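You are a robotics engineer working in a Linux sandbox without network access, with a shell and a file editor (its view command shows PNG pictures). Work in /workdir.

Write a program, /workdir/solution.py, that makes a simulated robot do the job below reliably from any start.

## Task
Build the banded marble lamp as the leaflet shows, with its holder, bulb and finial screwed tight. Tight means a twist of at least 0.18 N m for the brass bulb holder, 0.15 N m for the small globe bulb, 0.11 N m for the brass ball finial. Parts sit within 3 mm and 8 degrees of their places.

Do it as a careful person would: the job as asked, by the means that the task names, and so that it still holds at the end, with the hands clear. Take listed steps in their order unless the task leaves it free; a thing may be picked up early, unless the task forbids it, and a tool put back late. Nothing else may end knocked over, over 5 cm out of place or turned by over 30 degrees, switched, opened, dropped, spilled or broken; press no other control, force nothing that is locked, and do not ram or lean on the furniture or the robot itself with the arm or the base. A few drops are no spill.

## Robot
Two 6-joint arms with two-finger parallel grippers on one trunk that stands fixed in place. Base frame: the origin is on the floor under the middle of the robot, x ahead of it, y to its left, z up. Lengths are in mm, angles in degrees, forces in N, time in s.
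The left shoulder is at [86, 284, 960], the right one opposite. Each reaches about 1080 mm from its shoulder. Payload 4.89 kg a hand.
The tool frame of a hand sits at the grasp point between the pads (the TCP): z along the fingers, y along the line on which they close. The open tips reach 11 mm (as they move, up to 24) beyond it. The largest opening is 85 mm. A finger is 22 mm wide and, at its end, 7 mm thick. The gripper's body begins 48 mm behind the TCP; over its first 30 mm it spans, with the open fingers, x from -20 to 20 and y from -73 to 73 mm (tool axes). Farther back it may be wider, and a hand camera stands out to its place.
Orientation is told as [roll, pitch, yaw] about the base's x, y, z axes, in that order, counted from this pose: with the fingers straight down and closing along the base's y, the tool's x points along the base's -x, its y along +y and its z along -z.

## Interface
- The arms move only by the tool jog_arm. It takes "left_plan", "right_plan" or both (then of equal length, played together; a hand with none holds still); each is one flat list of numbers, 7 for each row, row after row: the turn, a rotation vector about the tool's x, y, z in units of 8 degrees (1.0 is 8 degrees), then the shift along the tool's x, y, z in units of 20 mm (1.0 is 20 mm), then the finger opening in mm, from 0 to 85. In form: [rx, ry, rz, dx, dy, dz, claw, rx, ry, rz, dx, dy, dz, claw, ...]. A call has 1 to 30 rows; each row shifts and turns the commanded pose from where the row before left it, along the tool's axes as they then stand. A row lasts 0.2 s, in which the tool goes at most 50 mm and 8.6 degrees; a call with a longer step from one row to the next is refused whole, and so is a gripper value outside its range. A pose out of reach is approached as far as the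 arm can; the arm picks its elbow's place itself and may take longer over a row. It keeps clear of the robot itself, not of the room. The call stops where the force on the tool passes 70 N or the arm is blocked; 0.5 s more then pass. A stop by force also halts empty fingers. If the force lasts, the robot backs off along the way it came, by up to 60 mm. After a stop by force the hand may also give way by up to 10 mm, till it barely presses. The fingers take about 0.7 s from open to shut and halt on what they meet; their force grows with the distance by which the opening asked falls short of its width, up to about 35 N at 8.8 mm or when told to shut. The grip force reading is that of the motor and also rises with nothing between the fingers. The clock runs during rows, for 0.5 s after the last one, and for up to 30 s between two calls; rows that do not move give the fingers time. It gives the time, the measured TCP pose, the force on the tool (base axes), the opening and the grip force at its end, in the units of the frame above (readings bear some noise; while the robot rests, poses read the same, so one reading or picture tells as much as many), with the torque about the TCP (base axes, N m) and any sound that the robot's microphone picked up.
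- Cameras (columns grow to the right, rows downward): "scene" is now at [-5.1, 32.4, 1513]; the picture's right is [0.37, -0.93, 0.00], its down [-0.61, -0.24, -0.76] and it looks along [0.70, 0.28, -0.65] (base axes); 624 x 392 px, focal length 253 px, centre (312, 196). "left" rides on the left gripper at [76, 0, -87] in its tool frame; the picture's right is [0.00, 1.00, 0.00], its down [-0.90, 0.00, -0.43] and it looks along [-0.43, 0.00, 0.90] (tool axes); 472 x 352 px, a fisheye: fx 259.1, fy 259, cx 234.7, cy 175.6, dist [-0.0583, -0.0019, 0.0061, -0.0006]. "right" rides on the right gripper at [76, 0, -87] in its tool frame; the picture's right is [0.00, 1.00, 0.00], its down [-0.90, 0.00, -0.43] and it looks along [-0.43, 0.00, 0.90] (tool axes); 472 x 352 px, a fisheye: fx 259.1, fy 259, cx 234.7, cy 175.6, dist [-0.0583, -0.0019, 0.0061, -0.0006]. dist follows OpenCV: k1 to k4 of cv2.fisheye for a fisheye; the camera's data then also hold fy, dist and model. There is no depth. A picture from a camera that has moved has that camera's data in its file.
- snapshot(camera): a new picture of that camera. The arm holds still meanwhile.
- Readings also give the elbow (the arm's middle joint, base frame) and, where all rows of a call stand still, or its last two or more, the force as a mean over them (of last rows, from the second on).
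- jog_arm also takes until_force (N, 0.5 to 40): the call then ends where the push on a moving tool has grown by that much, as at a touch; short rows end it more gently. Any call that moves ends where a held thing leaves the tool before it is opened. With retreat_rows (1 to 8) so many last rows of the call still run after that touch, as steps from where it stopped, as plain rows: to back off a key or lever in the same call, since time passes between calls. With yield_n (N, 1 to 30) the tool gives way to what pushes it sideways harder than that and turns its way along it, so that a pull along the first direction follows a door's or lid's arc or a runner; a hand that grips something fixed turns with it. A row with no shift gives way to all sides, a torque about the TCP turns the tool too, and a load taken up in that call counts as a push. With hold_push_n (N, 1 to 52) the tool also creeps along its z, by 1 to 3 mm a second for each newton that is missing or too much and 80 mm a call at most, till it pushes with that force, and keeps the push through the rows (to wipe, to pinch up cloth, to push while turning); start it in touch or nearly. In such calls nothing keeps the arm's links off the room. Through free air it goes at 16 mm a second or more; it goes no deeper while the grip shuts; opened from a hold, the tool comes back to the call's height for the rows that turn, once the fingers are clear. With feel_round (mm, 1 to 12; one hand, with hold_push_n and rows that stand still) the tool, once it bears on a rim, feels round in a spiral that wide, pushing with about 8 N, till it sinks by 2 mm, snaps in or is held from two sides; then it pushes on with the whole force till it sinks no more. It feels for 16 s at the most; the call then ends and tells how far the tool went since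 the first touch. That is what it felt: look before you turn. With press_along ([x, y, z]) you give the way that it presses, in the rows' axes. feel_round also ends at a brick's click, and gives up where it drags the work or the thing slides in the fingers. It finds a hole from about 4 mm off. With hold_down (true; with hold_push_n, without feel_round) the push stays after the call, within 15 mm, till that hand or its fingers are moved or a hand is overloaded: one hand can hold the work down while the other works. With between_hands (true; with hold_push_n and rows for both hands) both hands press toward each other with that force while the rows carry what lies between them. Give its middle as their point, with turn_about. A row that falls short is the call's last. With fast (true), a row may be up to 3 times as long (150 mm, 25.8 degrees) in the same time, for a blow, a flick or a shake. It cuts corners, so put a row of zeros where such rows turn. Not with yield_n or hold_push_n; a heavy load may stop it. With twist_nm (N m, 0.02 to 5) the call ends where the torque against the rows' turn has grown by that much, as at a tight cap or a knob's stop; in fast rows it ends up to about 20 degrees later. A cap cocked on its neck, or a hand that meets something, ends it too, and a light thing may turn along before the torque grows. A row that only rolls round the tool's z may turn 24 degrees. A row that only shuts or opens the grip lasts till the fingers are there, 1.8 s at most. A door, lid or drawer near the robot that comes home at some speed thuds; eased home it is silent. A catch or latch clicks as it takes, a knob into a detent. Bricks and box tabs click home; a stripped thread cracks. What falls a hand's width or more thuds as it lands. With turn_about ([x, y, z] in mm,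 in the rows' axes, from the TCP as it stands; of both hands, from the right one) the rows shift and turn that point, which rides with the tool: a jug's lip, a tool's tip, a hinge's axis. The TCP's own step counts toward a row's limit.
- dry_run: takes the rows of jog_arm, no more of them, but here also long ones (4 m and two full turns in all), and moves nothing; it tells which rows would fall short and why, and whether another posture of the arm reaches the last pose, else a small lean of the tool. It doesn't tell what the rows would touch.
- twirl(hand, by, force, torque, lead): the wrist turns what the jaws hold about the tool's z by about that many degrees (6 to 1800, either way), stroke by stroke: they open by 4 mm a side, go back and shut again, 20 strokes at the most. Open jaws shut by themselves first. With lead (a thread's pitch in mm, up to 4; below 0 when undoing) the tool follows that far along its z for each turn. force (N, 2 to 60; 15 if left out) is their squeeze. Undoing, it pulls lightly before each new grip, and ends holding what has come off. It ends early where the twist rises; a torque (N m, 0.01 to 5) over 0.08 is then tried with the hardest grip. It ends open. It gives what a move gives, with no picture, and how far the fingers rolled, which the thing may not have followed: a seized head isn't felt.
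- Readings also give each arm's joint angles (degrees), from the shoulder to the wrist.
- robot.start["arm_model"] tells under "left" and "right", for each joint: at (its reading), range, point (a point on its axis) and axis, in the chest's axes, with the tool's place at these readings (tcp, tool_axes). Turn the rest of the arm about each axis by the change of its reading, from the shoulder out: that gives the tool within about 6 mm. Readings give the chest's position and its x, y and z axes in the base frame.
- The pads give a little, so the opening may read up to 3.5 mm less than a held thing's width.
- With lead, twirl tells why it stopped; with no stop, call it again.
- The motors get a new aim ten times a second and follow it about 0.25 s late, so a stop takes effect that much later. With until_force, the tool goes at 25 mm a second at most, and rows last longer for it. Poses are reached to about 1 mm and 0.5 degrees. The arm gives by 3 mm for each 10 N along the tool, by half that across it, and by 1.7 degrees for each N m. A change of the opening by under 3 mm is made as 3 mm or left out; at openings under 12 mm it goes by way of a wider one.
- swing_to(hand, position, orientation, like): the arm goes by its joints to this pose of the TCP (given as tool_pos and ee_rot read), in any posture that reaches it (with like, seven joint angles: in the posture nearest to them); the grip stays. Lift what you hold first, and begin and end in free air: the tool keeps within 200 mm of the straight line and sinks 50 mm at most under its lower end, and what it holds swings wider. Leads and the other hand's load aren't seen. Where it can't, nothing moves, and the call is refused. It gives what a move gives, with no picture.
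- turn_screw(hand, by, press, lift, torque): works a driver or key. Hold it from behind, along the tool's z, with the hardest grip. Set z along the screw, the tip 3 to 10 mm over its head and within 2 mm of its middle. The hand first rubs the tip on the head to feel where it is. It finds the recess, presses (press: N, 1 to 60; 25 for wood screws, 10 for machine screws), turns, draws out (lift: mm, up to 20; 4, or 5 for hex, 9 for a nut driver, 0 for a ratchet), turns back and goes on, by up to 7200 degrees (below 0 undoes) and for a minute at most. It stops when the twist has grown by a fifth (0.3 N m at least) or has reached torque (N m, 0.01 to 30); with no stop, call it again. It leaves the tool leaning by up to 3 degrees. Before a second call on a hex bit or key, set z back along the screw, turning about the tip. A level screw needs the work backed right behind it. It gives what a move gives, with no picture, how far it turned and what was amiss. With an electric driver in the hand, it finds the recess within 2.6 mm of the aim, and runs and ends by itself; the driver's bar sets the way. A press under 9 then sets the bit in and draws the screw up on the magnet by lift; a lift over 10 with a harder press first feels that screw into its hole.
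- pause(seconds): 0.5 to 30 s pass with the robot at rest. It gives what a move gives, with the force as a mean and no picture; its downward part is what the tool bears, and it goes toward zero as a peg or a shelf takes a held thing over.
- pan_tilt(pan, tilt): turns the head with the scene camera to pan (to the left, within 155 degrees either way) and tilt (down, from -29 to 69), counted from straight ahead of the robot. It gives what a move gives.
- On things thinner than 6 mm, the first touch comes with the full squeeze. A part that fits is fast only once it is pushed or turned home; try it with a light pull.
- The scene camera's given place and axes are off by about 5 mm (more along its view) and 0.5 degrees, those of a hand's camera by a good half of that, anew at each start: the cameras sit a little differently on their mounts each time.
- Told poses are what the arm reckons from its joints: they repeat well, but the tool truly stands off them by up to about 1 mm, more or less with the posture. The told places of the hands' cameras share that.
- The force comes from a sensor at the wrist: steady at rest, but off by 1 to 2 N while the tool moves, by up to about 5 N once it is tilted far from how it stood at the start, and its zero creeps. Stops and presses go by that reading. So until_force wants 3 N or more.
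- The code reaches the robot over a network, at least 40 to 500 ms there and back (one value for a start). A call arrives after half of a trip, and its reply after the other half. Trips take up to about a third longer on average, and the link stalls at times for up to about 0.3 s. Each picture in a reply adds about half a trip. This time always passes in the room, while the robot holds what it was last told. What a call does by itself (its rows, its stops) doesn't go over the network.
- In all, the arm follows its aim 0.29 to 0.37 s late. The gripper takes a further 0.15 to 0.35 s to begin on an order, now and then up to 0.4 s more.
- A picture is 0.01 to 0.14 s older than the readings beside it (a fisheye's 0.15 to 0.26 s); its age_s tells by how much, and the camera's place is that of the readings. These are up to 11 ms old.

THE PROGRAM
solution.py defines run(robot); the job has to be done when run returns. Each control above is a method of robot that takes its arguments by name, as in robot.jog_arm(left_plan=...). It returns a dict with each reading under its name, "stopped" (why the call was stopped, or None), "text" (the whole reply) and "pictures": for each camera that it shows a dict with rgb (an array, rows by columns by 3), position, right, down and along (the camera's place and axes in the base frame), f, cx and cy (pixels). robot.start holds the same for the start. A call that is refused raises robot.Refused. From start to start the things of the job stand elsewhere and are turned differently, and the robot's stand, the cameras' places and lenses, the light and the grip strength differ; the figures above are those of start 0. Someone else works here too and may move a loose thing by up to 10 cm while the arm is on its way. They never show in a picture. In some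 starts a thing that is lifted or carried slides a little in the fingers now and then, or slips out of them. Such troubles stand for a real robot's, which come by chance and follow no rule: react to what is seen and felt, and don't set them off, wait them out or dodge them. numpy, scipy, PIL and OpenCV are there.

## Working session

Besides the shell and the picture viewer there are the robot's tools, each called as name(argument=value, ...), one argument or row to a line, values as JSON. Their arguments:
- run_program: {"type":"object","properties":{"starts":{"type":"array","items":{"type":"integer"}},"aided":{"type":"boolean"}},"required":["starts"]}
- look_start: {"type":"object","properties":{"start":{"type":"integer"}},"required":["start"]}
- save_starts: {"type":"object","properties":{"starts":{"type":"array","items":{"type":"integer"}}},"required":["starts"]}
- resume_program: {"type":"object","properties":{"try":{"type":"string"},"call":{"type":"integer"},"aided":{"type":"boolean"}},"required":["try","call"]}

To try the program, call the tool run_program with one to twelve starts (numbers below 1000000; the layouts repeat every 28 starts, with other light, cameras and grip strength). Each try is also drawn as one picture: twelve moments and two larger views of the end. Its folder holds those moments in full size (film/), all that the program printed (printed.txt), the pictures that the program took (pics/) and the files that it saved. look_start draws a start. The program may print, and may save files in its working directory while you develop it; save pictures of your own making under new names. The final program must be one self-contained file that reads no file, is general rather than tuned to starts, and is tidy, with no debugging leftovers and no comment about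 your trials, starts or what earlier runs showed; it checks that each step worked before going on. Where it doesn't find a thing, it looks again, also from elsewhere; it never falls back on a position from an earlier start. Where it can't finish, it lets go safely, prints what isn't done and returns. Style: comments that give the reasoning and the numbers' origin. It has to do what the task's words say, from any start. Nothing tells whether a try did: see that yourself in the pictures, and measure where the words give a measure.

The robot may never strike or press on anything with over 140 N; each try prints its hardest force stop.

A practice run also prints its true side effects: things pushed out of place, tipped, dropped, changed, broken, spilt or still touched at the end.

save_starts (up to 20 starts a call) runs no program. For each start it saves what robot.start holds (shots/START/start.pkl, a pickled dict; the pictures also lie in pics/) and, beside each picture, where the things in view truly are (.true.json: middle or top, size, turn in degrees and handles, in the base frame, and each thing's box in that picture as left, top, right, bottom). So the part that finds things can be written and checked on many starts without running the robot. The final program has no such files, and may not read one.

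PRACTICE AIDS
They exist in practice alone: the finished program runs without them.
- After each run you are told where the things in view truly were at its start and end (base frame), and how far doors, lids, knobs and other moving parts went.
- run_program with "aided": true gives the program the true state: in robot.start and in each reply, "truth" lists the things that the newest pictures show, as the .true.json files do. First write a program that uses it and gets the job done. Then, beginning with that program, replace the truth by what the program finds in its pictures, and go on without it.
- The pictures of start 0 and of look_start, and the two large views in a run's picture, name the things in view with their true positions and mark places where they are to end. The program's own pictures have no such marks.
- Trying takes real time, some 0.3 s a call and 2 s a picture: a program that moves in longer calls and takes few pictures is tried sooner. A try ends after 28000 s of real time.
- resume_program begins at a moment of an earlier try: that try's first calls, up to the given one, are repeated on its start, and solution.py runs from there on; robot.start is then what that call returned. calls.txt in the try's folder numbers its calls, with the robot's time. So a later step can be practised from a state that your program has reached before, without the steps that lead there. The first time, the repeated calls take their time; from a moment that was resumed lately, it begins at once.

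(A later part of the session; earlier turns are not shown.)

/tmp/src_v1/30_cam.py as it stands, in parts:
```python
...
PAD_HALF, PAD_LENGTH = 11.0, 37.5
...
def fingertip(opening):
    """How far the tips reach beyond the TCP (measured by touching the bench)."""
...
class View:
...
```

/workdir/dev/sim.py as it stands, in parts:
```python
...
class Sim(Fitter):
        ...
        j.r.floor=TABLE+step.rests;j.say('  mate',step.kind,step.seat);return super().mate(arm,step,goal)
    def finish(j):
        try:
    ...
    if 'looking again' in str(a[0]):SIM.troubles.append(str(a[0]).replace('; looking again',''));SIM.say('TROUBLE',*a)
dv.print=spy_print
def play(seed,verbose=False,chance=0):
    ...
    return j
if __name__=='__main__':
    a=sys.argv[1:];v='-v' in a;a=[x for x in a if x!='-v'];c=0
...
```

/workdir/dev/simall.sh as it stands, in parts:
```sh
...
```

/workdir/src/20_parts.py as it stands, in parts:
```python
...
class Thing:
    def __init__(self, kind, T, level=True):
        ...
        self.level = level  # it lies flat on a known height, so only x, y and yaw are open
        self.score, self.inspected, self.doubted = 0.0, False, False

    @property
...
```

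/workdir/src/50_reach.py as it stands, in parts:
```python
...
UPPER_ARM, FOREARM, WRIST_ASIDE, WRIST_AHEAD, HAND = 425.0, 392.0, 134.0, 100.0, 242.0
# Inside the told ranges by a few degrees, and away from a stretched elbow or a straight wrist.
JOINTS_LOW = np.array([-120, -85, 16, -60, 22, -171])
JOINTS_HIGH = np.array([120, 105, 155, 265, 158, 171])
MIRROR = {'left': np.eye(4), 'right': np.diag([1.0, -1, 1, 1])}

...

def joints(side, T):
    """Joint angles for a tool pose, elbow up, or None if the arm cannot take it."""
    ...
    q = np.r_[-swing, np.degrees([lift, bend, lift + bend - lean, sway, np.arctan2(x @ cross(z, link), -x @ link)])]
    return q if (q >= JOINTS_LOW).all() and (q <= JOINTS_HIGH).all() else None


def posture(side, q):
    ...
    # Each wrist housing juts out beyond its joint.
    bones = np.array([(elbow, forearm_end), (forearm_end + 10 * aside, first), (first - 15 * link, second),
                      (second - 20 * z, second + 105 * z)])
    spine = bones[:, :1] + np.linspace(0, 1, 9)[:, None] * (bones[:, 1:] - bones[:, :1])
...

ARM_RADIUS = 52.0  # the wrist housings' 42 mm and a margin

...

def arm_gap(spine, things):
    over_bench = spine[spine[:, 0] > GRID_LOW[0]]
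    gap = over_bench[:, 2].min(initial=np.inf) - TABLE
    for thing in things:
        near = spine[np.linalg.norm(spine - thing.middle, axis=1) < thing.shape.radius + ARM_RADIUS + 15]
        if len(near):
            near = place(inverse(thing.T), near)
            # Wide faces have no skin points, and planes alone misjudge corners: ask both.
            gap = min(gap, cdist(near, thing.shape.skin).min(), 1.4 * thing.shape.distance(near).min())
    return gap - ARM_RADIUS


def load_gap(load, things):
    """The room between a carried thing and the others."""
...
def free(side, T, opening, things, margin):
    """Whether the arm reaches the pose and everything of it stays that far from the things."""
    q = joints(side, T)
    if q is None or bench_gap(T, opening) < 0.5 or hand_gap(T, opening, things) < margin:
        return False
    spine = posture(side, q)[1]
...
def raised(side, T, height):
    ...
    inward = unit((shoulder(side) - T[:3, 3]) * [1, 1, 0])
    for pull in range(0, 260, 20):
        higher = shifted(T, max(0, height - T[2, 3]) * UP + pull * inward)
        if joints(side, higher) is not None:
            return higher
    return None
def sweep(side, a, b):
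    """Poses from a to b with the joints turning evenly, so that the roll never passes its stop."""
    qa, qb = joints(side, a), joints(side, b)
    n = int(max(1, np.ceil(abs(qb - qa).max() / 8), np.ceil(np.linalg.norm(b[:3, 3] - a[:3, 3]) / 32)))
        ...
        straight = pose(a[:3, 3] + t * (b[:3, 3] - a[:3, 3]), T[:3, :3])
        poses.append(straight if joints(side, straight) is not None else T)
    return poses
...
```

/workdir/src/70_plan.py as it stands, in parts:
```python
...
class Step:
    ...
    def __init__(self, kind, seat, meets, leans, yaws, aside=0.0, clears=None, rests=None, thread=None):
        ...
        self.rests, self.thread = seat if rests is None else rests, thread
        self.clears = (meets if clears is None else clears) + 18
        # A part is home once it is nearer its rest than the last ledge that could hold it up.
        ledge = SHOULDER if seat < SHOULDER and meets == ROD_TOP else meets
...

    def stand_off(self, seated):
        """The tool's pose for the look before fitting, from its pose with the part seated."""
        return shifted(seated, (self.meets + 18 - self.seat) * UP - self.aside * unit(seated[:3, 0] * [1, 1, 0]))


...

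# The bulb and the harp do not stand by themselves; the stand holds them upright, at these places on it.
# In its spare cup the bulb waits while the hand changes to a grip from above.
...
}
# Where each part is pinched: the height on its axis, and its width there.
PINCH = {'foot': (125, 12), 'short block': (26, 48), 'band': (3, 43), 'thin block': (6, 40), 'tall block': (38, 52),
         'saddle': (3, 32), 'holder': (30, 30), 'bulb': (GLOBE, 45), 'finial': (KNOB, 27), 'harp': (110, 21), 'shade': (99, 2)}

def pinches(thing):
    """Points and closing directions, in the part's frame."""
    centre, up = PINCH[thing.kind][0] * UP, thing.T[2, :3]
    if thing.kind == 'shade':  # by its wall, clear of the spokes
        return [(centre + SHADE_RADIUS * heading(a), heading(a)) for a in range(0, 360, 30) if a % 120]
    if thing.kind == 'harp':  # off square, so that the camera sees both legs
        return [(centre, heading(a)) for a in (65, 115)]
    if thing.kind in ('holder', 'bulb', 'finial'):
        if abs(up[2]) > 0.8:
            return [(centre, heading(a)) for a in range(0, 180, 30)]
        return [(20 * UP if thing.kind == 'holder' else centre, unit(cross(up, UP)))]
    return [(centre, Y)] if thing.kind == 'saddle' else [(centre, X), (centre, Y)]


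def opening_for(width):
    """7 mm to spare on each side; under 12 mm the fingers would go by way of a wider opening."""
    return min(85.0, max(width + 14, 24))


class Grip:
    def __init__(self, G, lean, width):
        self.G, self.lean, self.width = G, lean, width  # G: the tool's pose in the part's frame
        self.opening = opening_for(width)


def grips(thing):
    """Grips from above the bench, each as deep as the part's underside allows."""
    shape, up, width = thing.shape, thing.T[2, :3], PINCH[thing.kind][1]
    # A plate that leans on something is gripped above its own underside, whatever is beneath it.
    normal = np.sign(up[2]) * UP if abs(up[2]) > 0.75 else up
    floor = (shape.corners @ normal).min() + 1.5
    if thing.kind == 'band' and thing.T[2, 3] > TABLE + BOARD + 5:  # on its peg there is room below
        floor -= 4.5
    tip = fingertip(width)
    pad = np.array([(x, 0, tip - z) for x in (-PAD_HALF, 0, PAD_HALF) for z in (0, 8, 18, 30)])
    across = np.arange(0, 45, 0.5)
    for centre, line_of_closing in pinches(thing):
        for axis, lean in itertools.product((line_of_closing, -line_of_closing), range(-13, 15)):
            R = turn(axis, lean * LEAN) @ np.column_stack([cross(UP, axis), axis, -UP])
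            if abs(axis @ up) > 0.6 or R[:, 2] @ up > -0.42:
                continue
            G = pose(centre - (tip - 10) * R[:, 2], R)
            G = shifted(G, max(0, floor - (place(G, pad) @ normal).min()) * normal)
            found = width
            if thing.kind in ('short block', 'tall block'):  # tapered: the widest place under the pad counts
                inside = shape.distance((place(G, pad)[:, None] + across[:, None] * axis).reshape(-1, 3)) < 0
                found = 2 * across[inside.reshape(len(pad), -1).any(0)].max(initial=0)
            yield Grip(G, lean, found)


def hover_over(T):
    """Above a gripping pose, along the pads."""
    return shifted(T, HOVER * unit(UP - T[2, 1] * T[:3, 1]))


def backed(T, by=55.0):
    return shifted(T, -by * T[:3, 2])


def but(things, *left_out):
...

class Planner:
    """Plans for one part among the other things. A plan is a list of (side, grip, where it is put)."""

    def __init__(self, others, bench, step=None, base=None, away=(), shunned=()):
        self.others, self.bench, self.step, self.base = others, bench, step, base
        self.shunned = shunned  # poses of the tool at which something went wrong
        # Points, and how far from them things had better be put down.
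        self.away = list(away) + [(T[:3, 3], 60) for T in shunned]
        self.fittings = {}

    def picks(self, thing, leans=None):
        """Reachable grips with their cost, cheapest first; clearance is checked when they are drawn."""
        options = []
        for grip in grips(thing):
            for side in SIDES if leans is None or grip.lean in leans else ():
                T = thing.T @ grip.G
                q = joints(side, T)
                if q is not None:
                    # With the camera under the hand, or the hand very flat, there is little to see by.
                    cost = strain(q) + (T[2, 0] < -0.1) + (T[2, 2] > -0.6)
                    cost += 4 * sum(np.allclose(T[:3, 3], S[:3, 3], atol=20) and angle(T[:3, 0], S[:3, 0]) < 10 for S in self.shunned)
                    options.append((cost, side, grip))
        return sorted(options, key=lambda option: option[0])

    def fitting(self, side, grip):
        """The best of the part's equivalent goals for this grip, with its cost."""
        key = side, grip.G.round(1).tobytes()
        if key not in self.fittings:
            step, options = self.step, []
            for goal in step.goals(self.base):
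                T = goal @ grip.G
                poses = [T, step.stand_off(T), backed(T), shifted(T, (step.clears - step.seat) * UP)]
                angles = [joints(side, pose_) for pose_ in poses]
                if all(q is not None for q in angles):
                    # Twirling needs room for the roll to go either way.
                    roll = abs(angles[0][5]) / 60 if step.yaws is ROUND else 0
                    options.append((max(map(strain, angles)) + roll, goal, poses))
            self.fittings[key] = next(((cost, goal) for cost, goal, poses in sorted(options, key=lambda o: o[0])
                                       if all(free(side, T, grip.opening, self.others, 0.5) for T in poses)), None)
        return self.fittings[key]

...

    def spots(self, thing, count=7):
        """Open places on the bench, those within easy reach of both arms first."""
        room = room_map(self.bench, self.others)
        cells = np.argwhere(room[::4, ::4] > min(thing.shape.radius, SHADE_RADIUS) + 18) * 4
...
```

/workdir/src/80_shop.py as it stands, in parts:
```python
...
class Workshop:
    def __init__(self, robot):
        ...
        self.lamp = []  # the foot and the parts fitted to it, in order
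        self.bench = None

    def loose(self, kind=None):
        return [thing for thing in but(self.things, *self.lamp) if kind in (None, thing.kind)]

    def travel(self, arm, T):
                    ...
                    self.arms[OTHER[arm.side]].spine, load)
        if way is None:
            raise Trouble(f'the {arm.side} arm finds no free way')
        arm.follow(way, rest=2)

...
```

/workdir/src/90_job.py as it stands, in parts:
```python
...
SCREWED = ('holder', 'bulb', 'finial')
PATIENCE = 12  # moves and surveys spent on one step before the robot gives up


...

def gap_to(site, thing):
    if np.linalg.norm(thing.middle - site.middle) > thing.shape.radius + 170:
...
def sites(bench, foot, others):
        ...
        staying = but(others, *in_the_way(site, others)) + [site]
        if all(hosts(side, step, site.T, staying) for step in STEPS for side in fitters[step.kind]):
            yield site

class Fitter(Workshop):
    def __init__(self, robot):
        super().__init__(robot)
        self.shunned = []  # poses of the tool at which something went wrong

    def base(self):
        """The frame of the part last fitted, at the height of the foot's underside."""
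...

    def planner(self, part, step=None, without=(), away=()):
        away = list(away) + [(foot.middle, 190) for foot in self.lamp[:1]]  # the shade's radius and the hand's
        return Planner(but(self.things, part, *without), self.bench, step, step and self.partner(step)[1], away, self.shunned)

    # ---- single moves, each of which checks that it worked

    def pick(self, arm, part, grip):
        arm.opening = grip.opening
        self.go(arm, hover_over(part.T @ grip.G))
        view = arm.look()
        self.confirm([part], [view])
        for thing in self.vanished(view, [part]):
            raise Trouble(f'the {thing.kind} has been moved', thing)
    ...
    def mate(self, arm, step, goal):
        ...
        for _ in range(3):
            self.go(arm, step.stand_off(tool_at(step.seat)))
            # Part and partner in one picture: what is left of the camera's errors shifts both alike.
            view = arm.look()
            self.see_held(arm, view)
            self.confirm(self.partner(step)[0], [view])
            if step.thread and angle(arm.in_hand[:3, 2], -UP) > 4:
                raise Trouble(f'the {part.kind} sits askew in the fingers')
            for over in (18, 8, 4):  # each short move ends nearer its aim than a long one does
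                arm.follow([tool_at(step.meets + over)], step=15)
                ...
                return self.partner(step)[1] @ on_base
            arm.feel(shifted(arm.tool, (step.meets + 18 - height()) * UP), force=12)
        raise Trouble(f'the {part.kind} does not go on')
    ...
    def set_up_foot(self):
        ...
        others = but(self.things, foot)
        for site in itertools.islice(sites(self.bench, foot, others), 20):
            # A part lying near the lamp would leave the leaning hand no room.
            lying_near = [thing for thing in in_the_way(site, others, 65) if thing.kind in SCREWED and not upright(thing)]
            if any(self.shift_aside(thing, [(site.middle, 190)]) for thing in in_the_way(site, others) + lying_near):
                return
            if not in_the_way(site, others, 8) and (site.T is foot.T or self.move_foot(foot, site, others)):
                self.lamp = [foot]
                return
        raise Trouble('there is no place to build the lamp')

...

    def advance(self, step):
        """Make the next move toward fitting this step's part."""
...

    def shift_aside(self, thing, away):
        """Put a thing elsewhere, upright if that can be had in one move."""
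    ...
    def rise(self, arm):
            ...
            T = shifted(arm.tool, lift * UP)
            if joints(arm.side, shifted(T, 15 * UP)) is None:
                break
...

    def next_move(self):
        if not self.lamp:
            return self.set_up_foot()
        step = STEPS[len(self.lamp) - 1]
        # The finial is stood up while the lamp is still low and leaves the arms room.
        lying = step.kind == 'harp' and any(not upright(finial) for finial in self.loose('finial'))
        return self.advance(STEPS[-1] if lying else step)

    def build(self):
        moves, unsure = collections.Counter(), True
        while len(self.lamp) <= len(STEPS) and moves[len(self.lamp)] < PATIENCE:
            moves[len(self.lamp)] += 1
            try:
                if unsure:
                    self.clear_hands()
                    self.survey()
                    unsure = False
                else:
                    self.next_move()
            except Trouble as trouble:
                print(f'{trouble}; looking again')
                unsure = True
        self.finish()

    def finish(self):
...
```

```bash
cd /workdir; cp -r src /tmp/src_v2; python3 - <<'E'
import re
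def sub(f,a,b,n=1):
    s=open('src/'+f).read();assert s.count(a)>=1,(f,a);assert n==0 or s.count(a)==n,(f,a,s.count(a));open('src/'+f,'w').write(s.replace(a,b))
R='50_reach.py'
sub(R,'''# Inside the told ranges by a few degrees, and away from a stretched elbow or a straight wrist.
JOINTS_LOW = np.array([-120, -85, 16, -60, 22, -171])
JOINTS_HIGH = np.array([120, 105, 155, 265, 158, 171])
''','''# Plans stay inside the told ranges, and away from a stretched elbow or a straight wrist. That
# leaves slack for the corrections that a closer look brings.
JOINTS_LOW = np.array([-120, -82, 18, -54, 24, -164])
JOINTS_HIGH = np.array([120, 100, 152, 261, 156, 164])
SLACK = 10.0
''')
sub(R,'def joints(side, T):','def joints(side, T, slack=0.0):')
sub(R,'(q >= JOINTS_LOW).all() and (q <= JOINTS_HIGH).all()','(q >= JOINTS_LOW - slack).all() and (q <= JOINTS_HIGH + slack).all()')
sub(R,'''    bones = np.array([(elbow, forearm_end), (forearm_end + 10 * aside, first), (first - 15 * link, second),
                      (second - 20 * z, second + 105 * z)])''','''    bones = np.array([(elbow, forearm_end), (forearm_end + 20 * aside, first), (first - 20 * link, second),
                      (second - 25 * z, second + 105 * z)])''')
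sub(R,'''ARM_RADIUS = 52.0  # the wrist housings' 42 mm and a margin''','''# Round the points of a spine: the forearm's 66 mm and the wrist housings' 42 mm, with a margin.
ARM_RADII = np.repeat([79.0, 55.0, 55.0, 52.0], 9)''')
s=open('src/'+R).read()
a=s.index('def arm_gap');b=s.index('def load_gap')
s=s[:a]+'''def arm_gap(spine, things):
    gap = (spine[:, 2] - ARM_RADII)[spine[:, 0] > GRID_LOW[0]].min(initial=np.inf) - TABLE
    for thing in things:
        near = np.linalg.norm(spine - thing.middle, axis=1) < thing.shape.radius + ARM_RADII + 15
        if near.any():
            points = place(inverse(thing.T), spine[near])
            # Wide faces have no skin points, and planes alone misjudge corners: ask both.
            distances = np.minimum(cdist(points, thing.shape.skin).min(1), 1.4 * thing.shape.distance(points))
            gap = min(gap, (distances - ARM_RADII[near]).min())
    return gap


'''+s[b:]
open('src/'+R,'w').write(s)
sub(R,'''    for pull in range(0, 260, 20):
        higher = shifted(T, max(0, height - T[2, 3]) * UP + pull * inward)
        if joints(side, higher) is not None:
            return higher''','''    for slack, pull in itertools.product((0, SLACK), range(0, 260, 20)):
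        higher = shifted(T, max(0, height - T[2, 3]) * UP + pull * inward)
        if joints(side, higher, slack if height > T[2, 3] else SLACK) is not None:
            return higher''')
sub(R,'qa, qb = joints(side, a), joints(side, b)','qa, qb = joints(side, a, SLACK), joints(side, b, SLACK)')
sub(R,'straight if joints(side, straight) is not None else T','straight if joints(side, straight, SLACK / 2) is not None else T')
sub(R,'''        q = joints(side, T)
        if q is None:
            return -np.inf''','''        q = joints(side, T, SLACK)
        if q is None:
            return -np.inf''')

P='70_plan.py'
sub(P,'''    def stand_off(self, seated):
        """The tool's pose for the look before fitting, from its pose with the part seated."""
        return shifted(seated, (self.meets + 18 - self.seat) * UP - self.aside * unit(seated[:3, 0] * [1, 1, 0]))
''','''    def stand_off(self, seated, height):
        """The tool's pose for a look before fitting, from its pose with the part seated."""
        return shifted(seated, (height - self.seat) * UP - self.aside * unit(seated[:3, 0] * [1, 1, 0]))
''')
sub(P,'''        self.clears = (meets if clears is None else clears) + 18
''','''        # The heights from which the robot looks: when it arrives, and last before the part meets its partner.
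        self.halts = [height + 18 for height in (clears, meets) if height]
''')
s=open('src/'+P).read()
a=s.index('class Planner');b=s.index('    def spots')
s=s[:a]+'''class Planner:
    """Plans for one part among the other things. A plan is a list of (side, grip, where it is put)."""

    def __init__(self, others, bench, step=None, base=None, away=(), shunned=(), later=None):
        self.others, self.bench, self.step, self.base = others, bench, step, base
        self.later = others if later is None else later  # the other things by the time that the part is fitted
        self.shunned = shunned  # poses of the tool at which something went wrong
        # Points, and how far from them things had better be put down.
        self.away = list(away) + [(T[:3, 3], 60) for T in shunned]
        self.fittings = {}

    def qualms(self, T):
        """A cost for trying again what has gone wrong at this pose or just over it."""
        return 4 * sum(np.allclose(T[:3, 3], S[:3, 3], atol=HOVER + 10) and np.trace(T[:3, :3].T @ S[:3, :3]) > 2.97
                       for S in self.shunned)

    def picks(self, thing, leans=None):
        """Reachable grips with their cost, cheapest first; clearance is checked when they are drawn."""
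        options = []
        for grip in grips(thing):
            for side in SIDES if leans is None or grip.lean in leans else ():
                T = thing.T @ grip.G
                q = joints(side, T)
                if q is not None:
                    # With the camera under the hand, or the hand very flat, there is little to see by.
                    options.append((strain(q) + (T[2, 0] < -0.1) + (T[2, 2] > -0.6) + self.qualms(T), side, grip))
        return sorted(options, key=lambda option: option[0])

    def fitting(self, side, grip):
        """The best of the part's equivalent goals for this grip, with its cost."""
        key = side, grip.G.round(1).tobytes()
        if key not in self.fittings:
            step, options = self.step, []
            for goal in step.goals(self.base):
                T = goal @ grip.G
                poses = [T, backed(T), shifted(T, (step.halts[0] - step.seat) * UP), step.stand_off(T, step.halts[0])]
                angles = [joints(side, pose_) for pose_ in poses]
                if all(q is not None for q in angles):
                    # Twirling needs room for the roll to go either way.
                    roll = abs(angles[0][5]) / 60 if step.yaws is ROUND else 0
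                    options.append((max(map(strain, angles)) + roll + self.qualms(poses[-1]), goal, poses))
            self.fittings[key] = next(((cost, goal) for cost, goal, poses in sorted(options, key=lambda o: o[0])
                                       if all(free(side, T, grip.opening, self.later, 0.5) for T in poses)), None)
        return self.fittings[key]

    def direct(self, thing):
        best = np.inf, None
        for cost, side, grip in self.picks(thing, self.step.leans):
            cost += 0.7 * self.step.leans.index(grip.lean)
            if cost < best[0] and can_grip(side, thing, grip, self.later) and self.fitting(side, grip):
                more, goal = self.fitting(side, grip)
                best = min(best, (cost + more, [(side, grip, goal)]), key=lambda option: option[0])
        return best[1]

'''+s[b:]
open('src/'+P,'w').write(s)
sub(P,'room = room_map(self.bench, self.others)','room = room_map(self.bench, self.others + self.later)')

J='90_job.py'
sub(J,'''PATIENCE = 12  # moves and surveys spent on one step before the robot gives up
''','''PATIENCE, MOST_MOVES = 8, 40  # setbacks and moves spent on one step before the robot gives up
''')
sub(J,'''    def planner(self, part, step=None, without=(), away=()):
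        away = list(away) + [(foot.middle, 190) for foot in self.lamp[:1]]  # the shade's radius and the hand's
        return Planner(but(self.things, part, *without), self.bench, step, step and self.partner(step)[1], away, self.shunned)
''','''    def planner(self, part, step=None, without=(), away=()):
        others, away = but(self.things, part, *without), list(away)
        if self.site is not None:
            away.append((self.site.middle, 190))  # the shade's radius and the hand's
        if step not in STEPS[len(self.lamp):]:
            return Planner(others, self.bench, step, step and self.partner(step)[1], away, self.shunned)
        # Planning ahead: by then the parts of the steps before have left the bench for the lamp.
        before = STEPS[:STEPS.index(step)]
        later = [thing for thing in others if thing.kind != 'foot' and all(thing.kind != done.kind for done in before)]
        later += [self.site] + [Thing(done.kind, goal) for done in before for goal in done.goals(self.site.T)[:2]]
        return Planner(others, self.bench, step, self.site.T, away, self.shunned, later)
''')
sub(J,'''        self.shunned = []  # poses of the tool at which something went wrong

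''','''        self.site = None  # the foot, as it is to stand or stands

''')
sub(J,'''            self.go(arm, step.stand_off(tool_at(step.seat)))
            # Part and partner in one picture: what is left of the camera's errors shifts both alike.
            view = arm.look()
            self.see_held(arm, view)
            self.confirm(self.partner(step)[0], [view])
''','''            self.go(arm, step.stand_off(tool_at(step.seat), step.halts[0]))
            for halt in step.halts:
                if halt < step.halts[0] and arm.feel(tool_at(halt), step=15) > 3:
                    raise Trouble(f'the {part.kind} met something on its way down')
                # Part and partner in one picture: what is left of the camera's errors shifts both alike.
                view = arm.look()
                self.see_held(arm, view)
                self.confirm(self.partner(step)[0], [view])
                arm.follow([tool_at(halt)], step=15)
''')
sub(J,'for over in (18, 8, 4):','for over in (8, 4):')
sub(J,"arm.feel(shifted(arm.tool, (step.meets + 18 - height()) * UP), force=12)","arm.feel(shifted(arm.tool, (step.halts[0] - height()) * UP), force=12)")
sub(J,'''        for site in itertools.islice(sites(self.bench, foot, others), 20):
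            # A part lying near the lamp would leave the leaning hand no room.
            lying_near = [thing for thing in in_the_way(site, others, 65) if thing.kind in SCREWED and not upright(thing)]
            if any(self.shift_aside(thing, [(site.middle, 190)]) for thing in in_the_way(site, others) + lying_near):
                return
            if not in_the_way(site, others, 8) and (site.T is foot.T or self.move_foot(foot, site, others)):
                self.lamp = [foot]
                return
''','''        for site in itertools.islice(sites(self.bench, foot, others), 20):
            self.site = site
            if self.stand_up() or any(self.shift_aside(thing) for thing in in_the_way(site, others)):
                return
            if not in_the_way(site, others, 8) and (site.T is foot.T or self.move_foot(foot, site, others)):
                self.lamp, self.site = [foot], foot
                return
''')
sub(J,'''    def advance(self, step):''','''    def stand_up(self):
        """Stand a lying holder, bulb or finial upright early: the leaning hand needs room that the lamp will take."""
        for step in STEPS[len(self.lamp):]:
            for part in self.loose(step.kind) if step.thread else ():
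                if not upright(part):
                    self.inspect(part)
                    if self.begin(STOWING['bulb'][0], part, 0) if part.kind == 'bulb' else self.begin(step, part, 1):
                        return True
        return False

    def advance(self, step):''')
sub(J,'def shift_aside(self, thing, away):','def shift_aside(self, thing, away=()):')
s=open('src/'+J).read()
a=s.index('    def next_move');b=s.index('    def finish')
s=s[:a]+'''    def next_move(self):
        if not self.lamp:
            self.set_up_foot()
        elif not self.stand_up():
            self.advance(STEPS[len(self.lamp) - 1])

    def build(self):
        moves, setbacks, unsure = collections.Counter(), collections.Counter(), True
        while len(self.lamp) <= len(STEPS) and moves[len(self.lamp)] < MOST_MOVES and setbacks[len(self.lamp)] < PATIENCE:
            moves[len(self.lamp)] += 1
            try:
                if unsure:
                    self.clear_hands()
                    self.survey()
                    unsure = False
                else:
                    self.next_move()
            except Trouble as trouble:
                print(f'{trouble}; looking again')
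                setbacks[len(self.lamp)] += 1
                unsure = True
        self.finish()

'''+s[b:]
open('src/'+J,'w').write(s)
sub(J,"if joints(arm.side, shifted(T, 15 * UP)) is None:","if joints(arm.side, shifted(T, 15 * UP), SLACK) is None:")
S='80_shop.py'
sub(S,'''        self.bench = None

''','''        self.bench = None
        self.shunned = []  # poses of the tool at which something went wrong

''')
sub(S,'''        if way is None:
            raise''','''        if way is None:
            self.shunned.append(T)
            raise''')
E
cd dev; sed -i 's/dv.print=spy_print/dv.__dict__["print"]=spy_print/' sim.py; ./simall.sh 0 27
```

```text
1 FAIL at 5 picks 8 sim 870s cpu 9s bad 0 {'no grip on the thin block is free': 8} 
2 FAIL at 13 picks 16 sim 1287s cpu 10s bad 0 {'no grip on the finial is free': 8} 
4 FAIL at 11 picks 15 sim 1266s cpu 11s bad 0 {'no grip on the harp is free': 8} 
6 OK   picks 23 sim 1336s cpu 16s bad 0 {'the left arm finds no free way': 3} 
8 FAIL at 8 picks 11 sim 969s cpu 12s bad 0 {'no grip on the saddle is free': 8} 
9 FAIL at 9 picks 11 sim 954s cpu 9s bad 0 {'no grip on the holder is free': 8} 
10 FAIL at 12 picks 13 sim 1208s cpu 11s bad 0 {'no grip on the shade is free': 8} 
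11 FAIL at 9 picks 11 sim 980s cpu 106s bad 0 {'no grip on the holder is free': 8} 
13 OK   picks 19 sim 980s cpu 9s bad 0 {'the left arm finds no free way': 1} 
14 FAIL at 8 picks 11 sim 976s cpu 11s bad 0 {'no grip on the saddle is free': 8} 
16 FAIL at 8 picks 10 sim 913s cpu 11s bad 0 {'no grip on the saddle is free': 8} 
17 OK   picks 19 sim 1044s cpu 11s bad 0 {'the left arm finds no free way': 1} 
20 FAIL at 2 picks 12 sim 219s cpu 32s bad 8 {'the left arm finds no free way': 8} 
21 FAIL at 13 picks 15 sim 1206s cpu 22s bad 0 {'no grip on the finial is free': 8} 
23 FAIL at 13 picks 17 sim 1345s cpu 10s bad 0 {'no grip on the finial is free': 8} 
25 FAIL at 13 picks 14 sim 1200s cpu 252s bad 0 {'no grip on the finial is free': 8} 
14 of 27 ok, picks 18.1429, cpu 9.21429 max 16
```

```bash
cd /workdir/dev; cat > why.py <<'E'
"""why.py [-d c] seeds: top view of the sim's end state, and why grips fail"""
from sim import *
import dv
dv.PATIENCE=2
def top(j,mark=None,k=.8):
    im=np.zeros((int(640*k),int(1250*k),3),np.uint8);px=lambda p:np.column_stack([(800-p[:,1])*k,(1150-p[:,0])*k]).astype(np.int32)
    c=cv2.findContours(j.bench.astype(np.uint8),0,2)[0][0][:,0,::-1]*CELL+GRID_LOW;cv2.fillPoly(im,[px(c)],(40,80,50))
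    for t in sorted(j.things,key=lambda t:t.middle[2]):
        col=(255,60,60) if t is mark else (255,255,255) if t in j.lamp else (230,200,90)
        for s in t.shape.solids: cv2.polylines(im,[cv2.convexHull(px(place(t.T,s.corners)))],True,col)
        if t not in j.lamp:cv2.putText(im,t.kind[:4],tuple(px(t.middle[None]-[t.shape.radius*.5+15,-10,0])[0].tolist()),0,.4,col)
    return im
def reasons(j,part,step):
    pl=j.planner(part,step);C=collections.Counter()
    for cost,side,g in pl.picks(part):
        T=part.T@g.G;why=[]
        for name,P,m in(('',T,2.5),('hov-',hover_over(T),2.5)):
            q=joints(side,P)
            if q is None:why.append(name+'reach');continue
            sp=posture(side,q)[1]
            if bench_gap(P,g.opening)<.5:why.append(name+'bench')
            if cdist(sp,PARKED[OTHER[side]]).min()<165:why.append(name+'other arm')
            for t in pl.others+[part]:
                if hand_gap(P,g.opening,[t])<(.5 if t is part else m):why.append(name+'hand:'+t.kind)
                if arm_gap(sp,[t])<0 and arm_gap(sp,[])>=0:why.append(name+'arm:'+t.kind)
            if arm_gap(sp,[])<0:why.append(name+'arm:bench')
            if why:break
        C[side[0]+' '+(why[0] if why else f'FREE lean {g.lean} fit {g.lean in step.leans and bool(pl.fitting(side,g))}')]+=1
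    print('   ',part.kind,part.middle,'up',part.T[2,:3]*100,'lifts',lifts_off(part,pl.others),dict(C))
if __name__=='__main__':
    a=sys.argv[1:];c=0;ims=[]
    if '-d' in a:i=a.index('-d');c=float(a[i+1]);del a[i:i+2]
    for s in a:
        j=play(int(s),False,c);part=None
        if 0<len(j.lamp)<=len(STEPS):
            step=STEPS[len(j.lamp)-1]
            for part in j.loose(step.kind):reasons(j,part,STOWING[step.kind][0] if step.kind in STOWING and not upright(part) else step)
        ims.append(label(top(j,part,.6),s))
    grid(ims,2 if len(ims)<7 else 3)
E
python3 why.py 1 2 4 8 9 10 11 14 16 21 23 20 2>&1 | cut -c1-330
```

```text
1 FAIL at 5 picks 8 sim 468s cpu 14s bad 0 {'no grip on the thin block is free': 2} 
    thin block [887. 275. 746.] up [  0.  -0. 100.] lifts False {'l hand:saddle': 21, 'l bench': 8}
2 FAIL at 13 picks 16 sim 885s cpu 12s bad 0 {'no grip on the finial is free': 2} 
    finial [947.  85. 752.] up [99. -0. 12.] lifts True {}
4 FAIL at 11 picks 15 sim 864s cpu 12s bad 0 {'no grip on the harp is free': 2} 
    harp [ 717. -166.  818.] up [ -3.  -4. 100.] lifts True {'r FREE lean 0 fit False': 4, 'r FREE lean 1 fit False': 4, 'r FREE lean 2 fit False': 4, 'r FREE lean 3 fit False': 4, 'l FREE lean 1 fit False': 1, 'l FREE lean 2 fit False': 1, 'l FREE lean 3 fit False': 1, 'r FREE lean 4 fit False': 4, 'l arm:bulb': 2, 'r FREE lean
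8 FAIL at 8 picks 11 sim 567s cpu 14s bad 0 {'no grip on the saddle is free': 2} 
    saddle [788. 298. 756.] up [-1. 23. 97.] lifts True {'l bench': 20, 'r bench': 4}
9 FAIL at 9 picks 11 sim 552s cpu 11s bad 0 {'no grip on the holder is free': 2} 
    holder [937. -21. 755.] up [100.  -0.   0.] lifts True {'r arm:foot': 5, 'l bench': 2, 'l arm:saddle': 2, 'r bench': 2, 'r hand:foot': 1}
10 FAIL at 12 picks 13 sim 803s cpu 9s bad 0 {'no grip on the shade is free': 2} 
    shade [1044.    5.  794.] up [  0.  -0. 100.] lifts True {'l arm:foot': 4, 'r hand:shade': 13, 'l hand:shade': 4, 'l arm:harp': 4, 'r hov-reach': 2}
11 FAIL at 9 picks 11 sim 578s cpu 45s bad 0 {'no grip on the holder is free': 2} 
    holder [716. 114. 755.] up [100.  -0.   0.] lifts True {'l hov-hand:saddle': 8, 'l FREE lean -6 fit False': 1, 'r FREE lean -6 fit False': 1, 'l hand:bulb': 5, 'r hand:bulb': 5, 'l hand:stand': 2, 'r hov-hand:saddle': 6, 'r hand:stand': 2, 'l hand:foot': 2, 'l bench': 4, 'r bench': 2}
14 FAIL at 8 picks 11 sim 574s cpu 10s bad 0 {'no grip on the saddle is free': 2} 
    saddle [700. 294. 752.] up [  0.   0. 100.] lifts True {'l hand:peg board': 8, 'l bench': 2, 'r hand:peg board': 5, 'r bench': 3}
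16 FAIL at 8 picks 10 sim 511s cpu 11s bad 0 {'no grip on the saddle is free': 2} 
    saddle [697. 327. 757.] up [ 0. 39. 92.] lifts True {'l bench': 18, 'r bench': 8}
21 FAIL at 13 picks 15 sim 804s cpu 19s bad 0 {'no grip on the finial is free': 2} 
    finial [921. 228. 752.] up [-99.   0.  12.] lifts True {'l arm:harp': 4, 'l hand:tall block': 2, 'l hand:foot': 5, 'l bench': 1}
23 FAIL at 13 picks 17 sim 943s cpu 8s bad 0 {'no grip on the finial is free': 2} 
    finial [1029.  141.  752.] up [-99.   0.  12.] lifts True {}
20 FAIL at 2 picks 6 sim 219s cpu 12s bad 2 {'the left arm finds no free way': 2} 
    band [767. 645. 761.] up [  0.   0. 100.] lifts True {'l FREE lean 0 fit False': 4, 'l FREE lean 1 fit False': 4, 'l FREE lean 2 fit False': 4, 'l FREE lean 3 fit True': 4, 'l FREE lean 4 fit True': 3, 'l FREE lean -2 fit False': 4, 'l FREE lean -1 fit False': 4, 'l FREE lean 5 fit False': 2, 'l FREE lean -4 fit False': 2, '
    band [756. 571. 761.] up [  0.   0. 100.] lifts True {'l FREE lean 0 fit False': 4, 'l FREE lean 1 fit False': 4, 'l FREE lean 2 fit False': 4, 'l FREE lean 3 fit True': 4, 'l FREE lean 4 fit True': 3, 'l FREE lean -1 fit False': 4, 'l FREE lean -4 fit False': 2, 'l FREE lean -3 fit False': 4, 'l FREE lean -2 fit False': 4, 
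    band [746. 497. 761.] up [  0.   0. 100.] lifts True {'l FREE lean 0 fit False': 4, 'l FREE lean 1 fit False': 4, 'l FREE lean 2 fit False': 4, 'l FREE lean 3 fit True': 4, 'l FREE lean 4 fit True': 3, 'l FREE lean -4 fit False': 1, 'l FREE lean -3 fit False': 4, 'l FREE lean -2 fit False': 4, 'l FREE lean -1 fit False': 4, 
```

View /tmp/m.png

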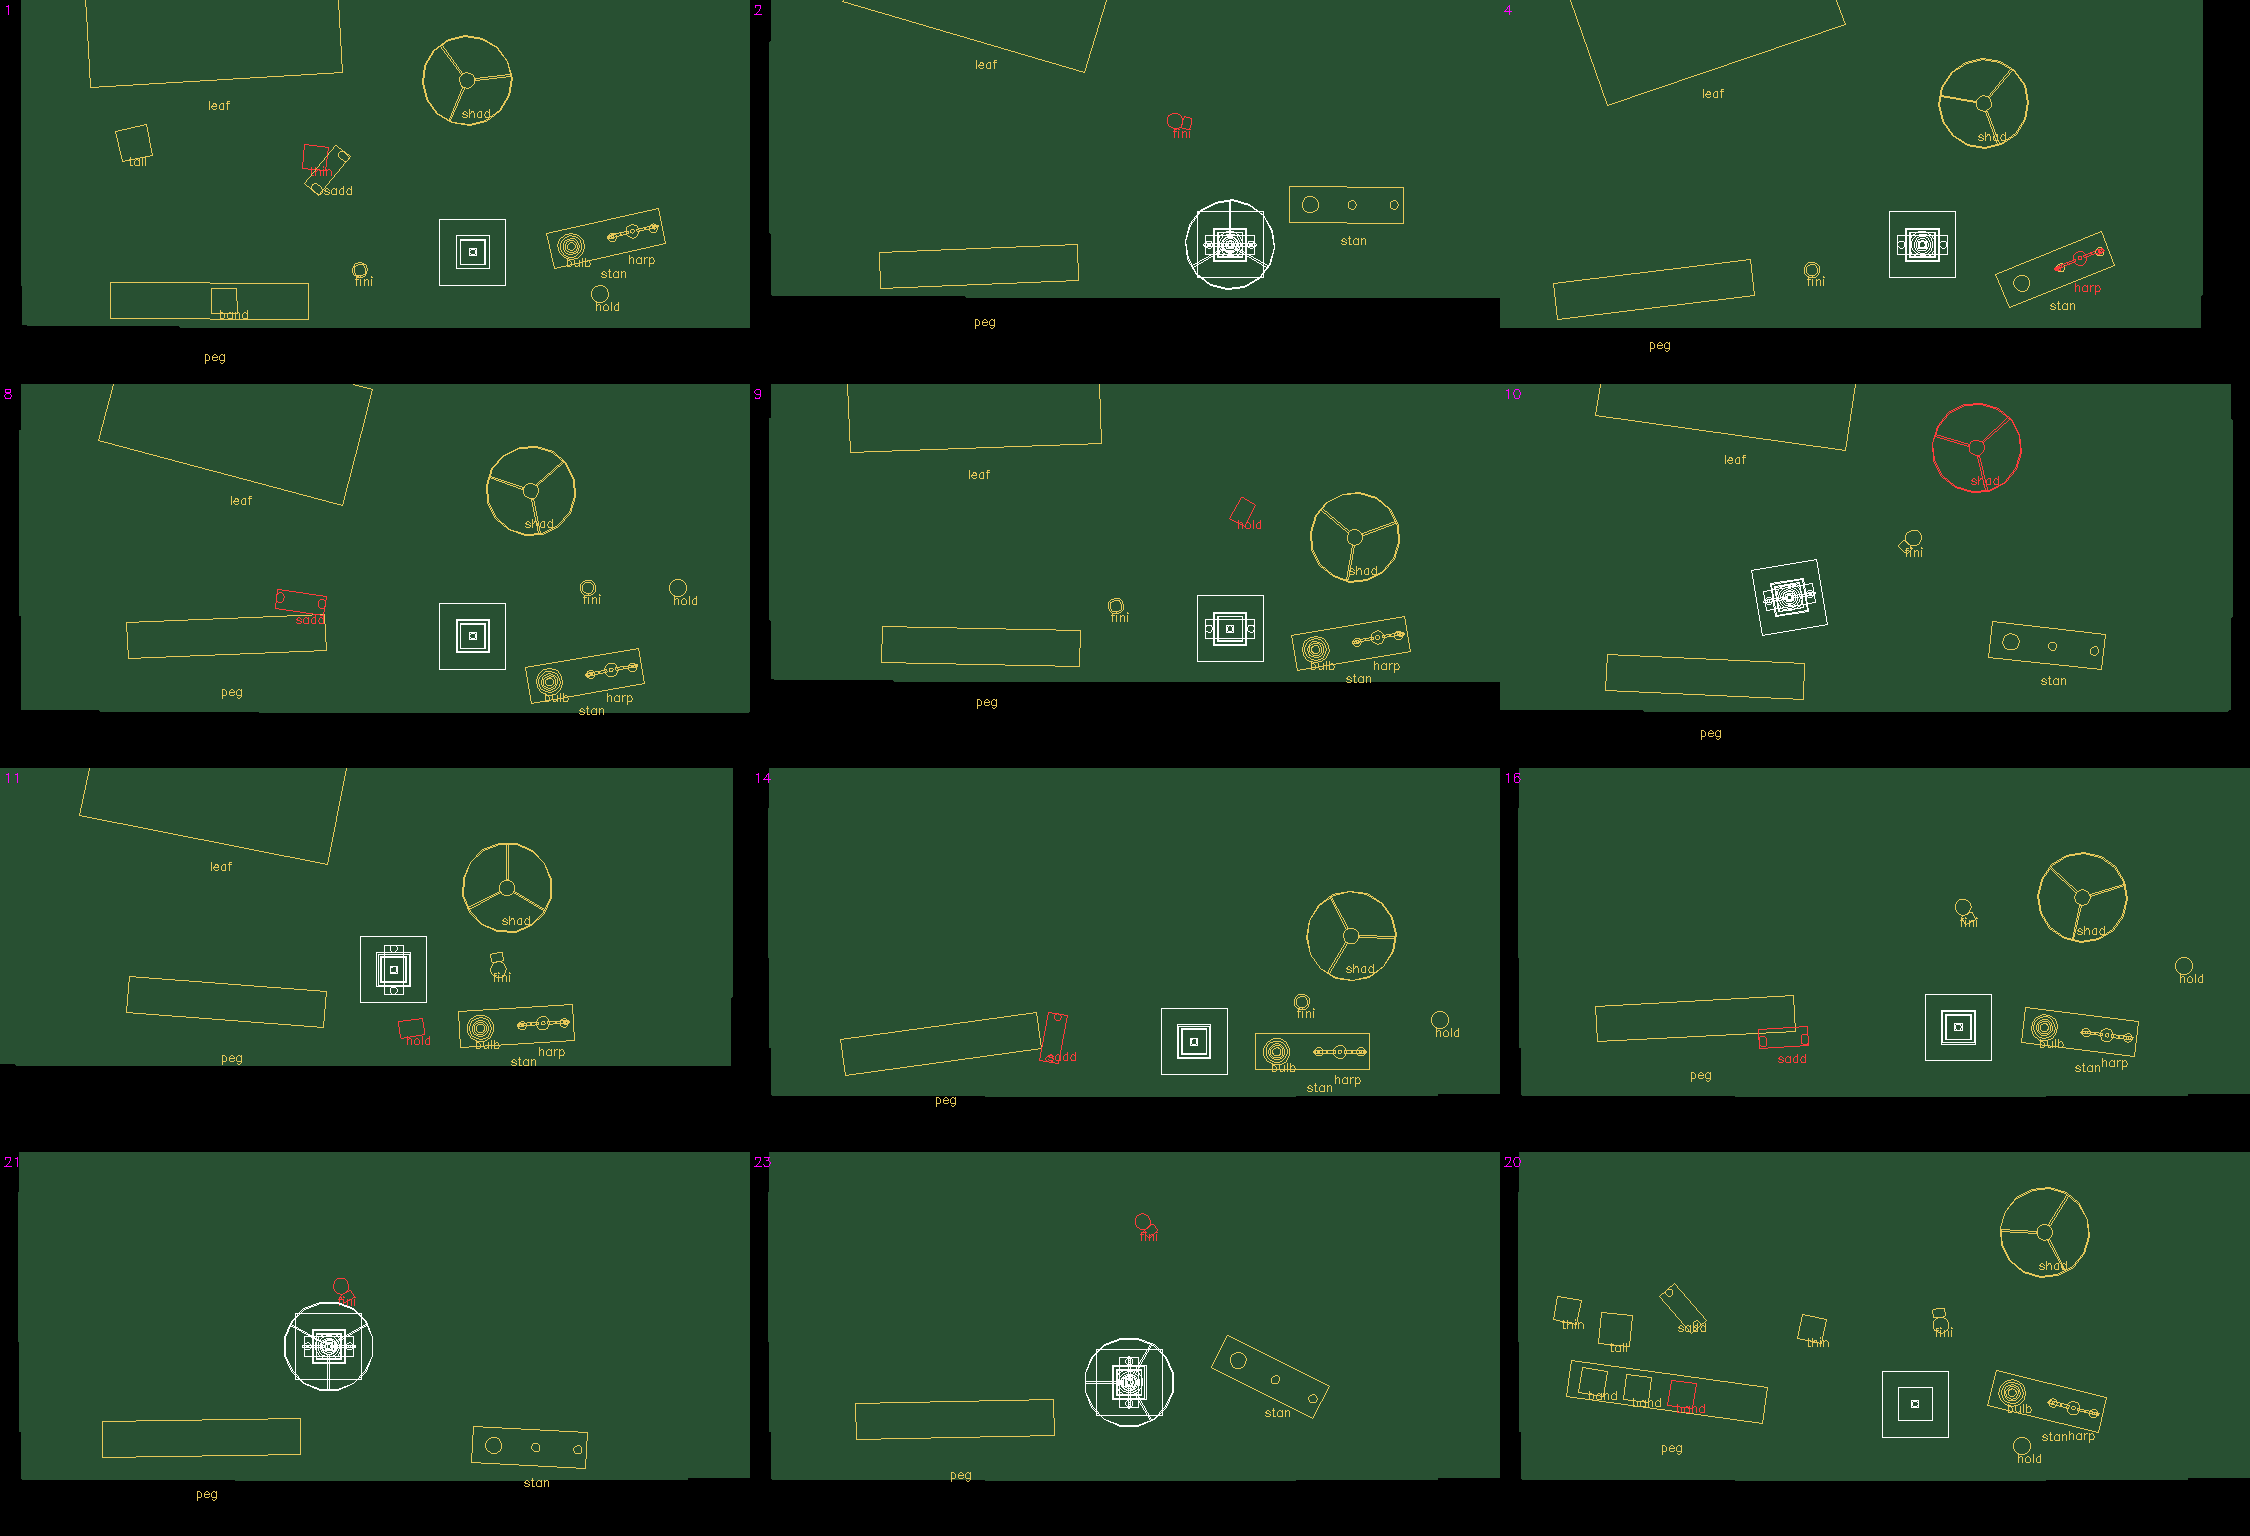

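```bash
cd /workdir; cat > dev/ed.py <<'E'
def sub(f,a,b,n=1):
    f=[x for x in __import__('glob').glob('/workdir/src/*') if f in x][0]
    s=open(f).read();assert s.count(a)>=1,(f,a);assert n==0 or s.count(a)==n,(f,a,s.count(a));open(f,'w').write(s.replace(a,b))
def cut(f,a,b,new):
    """replace from the start of a up to the start of b (None: end of file)"""
    f=[x for x in __import__('glob').glob('/workdir/src/*') if f in x][0]
    s=open(f).read();assert s.count(a)==1,(f,a,s.count(a));i=s.index(a);k=len(s) if b is None else s.index(b,i+1);open(f,'w').write(s[:i]+new+s[k:])
E
cd dev; python3 - <<'E'
from ed import *
cut('70','def pinches(thing):','def opening_for','''def pinches(thing):
    """Where a part is held for fitting: points, closing directions and widths, in the part's frame."""
    height, width = PINCH[thing.kind]
    centre, up = height * UP, thing.T[2, :3]
    if thing.kind == 'shade':  # by its wall, clear of the spokes
        return [(centre + SHADE_RADIUS * heading(a), heading(a), width) for a in range(0, 360, 20) if a % 120]
    if thing.kind == 'harp':  # off square, so that the camera sees both legs; lying, by its stud
        return [(centre, heading(a), width) for a in (65, 115)] if abs(up[2]) > 0.8 else [((HARP_TOP - 2) * UP, X, 6)]
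    if thing.kind in ('holder', 'bulb', 'finial'):
        if abs(up[2]) > 0.8:
            return [(centre, heading(a), width) for a in range(0, 180, 30)]
        return [(20 * UP if thing.kind == 'holder' else centre, unit(cross(up, UP)), width)]
    return [(centre, direction, width) for direction in ((Y,) if thing.kind == 'saddle' else (X, Y))]


def spare_pinches(thing):
    """More places, good only for fetching a part from where it is hard to get at."""
    up, shape = thing.T[2, :3], thing.shape
    if thing.kind == 'saddle':  # by a sleeve, the fingertips just over the plate
        return [(np.array([x, 0, SLEEVE_TOP - 4]), direction, 12) for x in (-SLEEVE_X, SLEEVE_X) for direction in (X, Y)]
    if abs(up[2]) < 0.5 and thing.kind not in ('foot', 'harp', 'shade'):  # lying: from end to end
        along = unit(UP - up[2] * up)
        low, high = np.sort(shape.corners @ along)[[0, -1]]
        return [(shape.middle + ((low + high) / 2 - shape.middle @ along) * along, along, high - low)]
    return []


''')
cut('70','class Grip:','def hover_over','''class Grip:
    def __init__(self, G, lean, width):
        self.G, self.width = G, width  # G: the tool's pose in the part's frame
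        self.lean = lean  # in steps from the part's axis; None for a grip that serves no fitting
        self.opening = opening_for(width)


def grips(thing):
    """Grips from above the bench, each as deep as the part's underside allows."""
    shape, up = thing.shape, thing.T[2, :3]
    # A plate that leans on something is gripped above its own underside, whatever is beneath it.
    normal = np.sign(up[2]) * UP if abs(up[2]) > 0.75 else up
    across = np.arange(0, 45, 0.5)
    for spare, (centre, line_of_closing, width) in ([(False, pinch) for pinch in pinches(thing)]
                                                    + [(True, pinch) for pinch in spare_pinches(thing)]):
        floors = [(normal, (shape.corners @ normal).min() + 1.5)]
        if thing.kind == 'band' and abs(thing.T[2, 3] - TABLE - PEG_SEAT) < 3:  # on its peg there is room below
            floors = [(UP, -3.0)]
        if thing.kind == 'harp' and width < 10:
            floors.append((UP, HARP_HUB[1] + 1.5))
        if thing.kind == 'saddle' and spare:
            floors.append((UP, SADDLE_PLATE + 2.5))
        tip = fingertip(width)
        pad = np.array([(x, 0, tip - z) for x in (-PAD_HALF, 0, PAD_HALF) for z in (0, 8, 18, PAD_LENGTH)])
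        for axis, lean in itertools.product((line_of_closing, -line_of_closing), range(-13, 15)):
            down = -up if abs(axis[2]) > 0.5 else -UP
            R = turn(axis, lean * LEAN) @ np.column_stack([cross(axis, down), axis, down])
            if abs(axis @ up) > 0.6 or R[:, 2] @ up > -0.42:
                continue
            G = pose(centre - (tip - 10) * R[:, 2], R)
            for direction, floor in floors:
                G = shifted(G, max(0, floor - (place(G, pad) @ direction).min()) * direction)
            found = width
            if thing.kind in ('short block', 'tall block') and not spare:  # tapered: the widest place under the pad counts
                inside = shape.distance((place(G, pad)[:, None] + across[:, None] * axis).reshape(-1, 3)) < 0
                found = 2 * across[inside.reshape(len(pad), -1).any(0)].max(initial=0)
            yield Grip(G, None if spare else lean, found)


''')
sub('70',"""options.append((strain(q) + (T[2, 0] < -0.1) + (T[2, 2] > -0.6) + self.qualms(T), side, grip))""",
"""awkward = int(T[2, 0] < -0.1) + int(T[2, 2] > -0.6) + 1.5 * (grip.lean is None)
                    options.append((strain(q) + awkward + self.qualms(T), side, grip))""")
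sub('70',"'tall block': (38, 52)","'tall block': (33, 52)")
sub('20',"self.score, self.inspected, self.doubted = 0.0, False, False","""self.score, self.inspected, self.doubted = 0.0, False, False
        self.ready = False  # it lies where one grip will take it to its place on the lamp""")
cut('90','    def planner(self','    # ---- single','''    def planner(self, part, step=None, without=(), away=()):
        others, away = but(self.things, part, *without), list(away)
        if self.site is not None:
            away.append((self.site.middle, 190))  # the shade's radius and the hand's
        if step in STEPS[len(self.lamp):]:
            return Planner(others, self.bench, step, self.site.T, away, self.shunned, foreseen(step, self.site, others))
        return Planner(others, self.bench, step, step and self.partner(step)[1], away, self.shunned)

''')
sub('90','def gap_to(','''def foreseen(step, site, others):
    """The things as they will be at a later step, when the parts before it have left the bench for the lamp."""
    before = STEPS[:STEPS.index(step)]
    staying = [thing for thing in others if thing.kind != 'foot' and all(thing.kind != done.kind for done in before)]
    return staying + [site] + [Thing(done.kind, goal) for done in before
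                               for goal in done.goals(site.T)[:2 if done.kind == 'saddle' else 1]]


def gap_to(''')
sub('90','''        if all(hosts(side, step, site.T, staying) for step in STEPS for side in fitters[step.kind]):
            yield site''','''        planner = Planner(foreseen(HARP, site, but(staying, *of_kind(staying, 'harp'))), None, HARP, site.T)
        if (all(planner.direct(harp) for harp in of_kind(others, 'harp'))
                and all(hosts(side, step, site.T, staying) for step in STEPS for side in fitters[step.kind])):
            yield site''')
sub('70','''# The bulb and the harp do not''','''HARP = STEPS[-3]

# The bulb and the harp do not''')
cut('90','    def stand_up(self):','    def advance','''    def prepare(self):
        """Regrip early what will need it: a leaning or far-reaching arm needs room that the lamp will take."""
        for step in STEPS[len(self.lamp):]:
            for part in self.loose(step.kind):
                stow = part.kind in STOWING and not upright(part)
                part.ready = part.ready or not stow and bool(self.planner(part, step).direct(part))
                if not part.ready:
                    self.inspect(part)
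                    if any(self.begin(STOWING[part.kind][0], part, regrips - 1) if stow else self.begin(step, part, regrips)
                           for regrips in (1, 2)):
                        return True
        return False

''')
sub('90','self.stand_up()','self.prepare()',2)
sub('90','''            self.site = site
''','''            self.site = site
            for thing in others:
                thing.ready = False
''')
E
./simall.sh 0 27
```

```text
3 OK   picks 19 sim 1095s cpu 24s bad 0 {'the left arm finds no free way': 1} 
20 FAIL at 2 picks 12 sim 219s cpu 160s bad 8 {'the left arm finds no free way': 8} 
22 of 23 ok, picks 18.3182, cpu 31.2273 max 78
```

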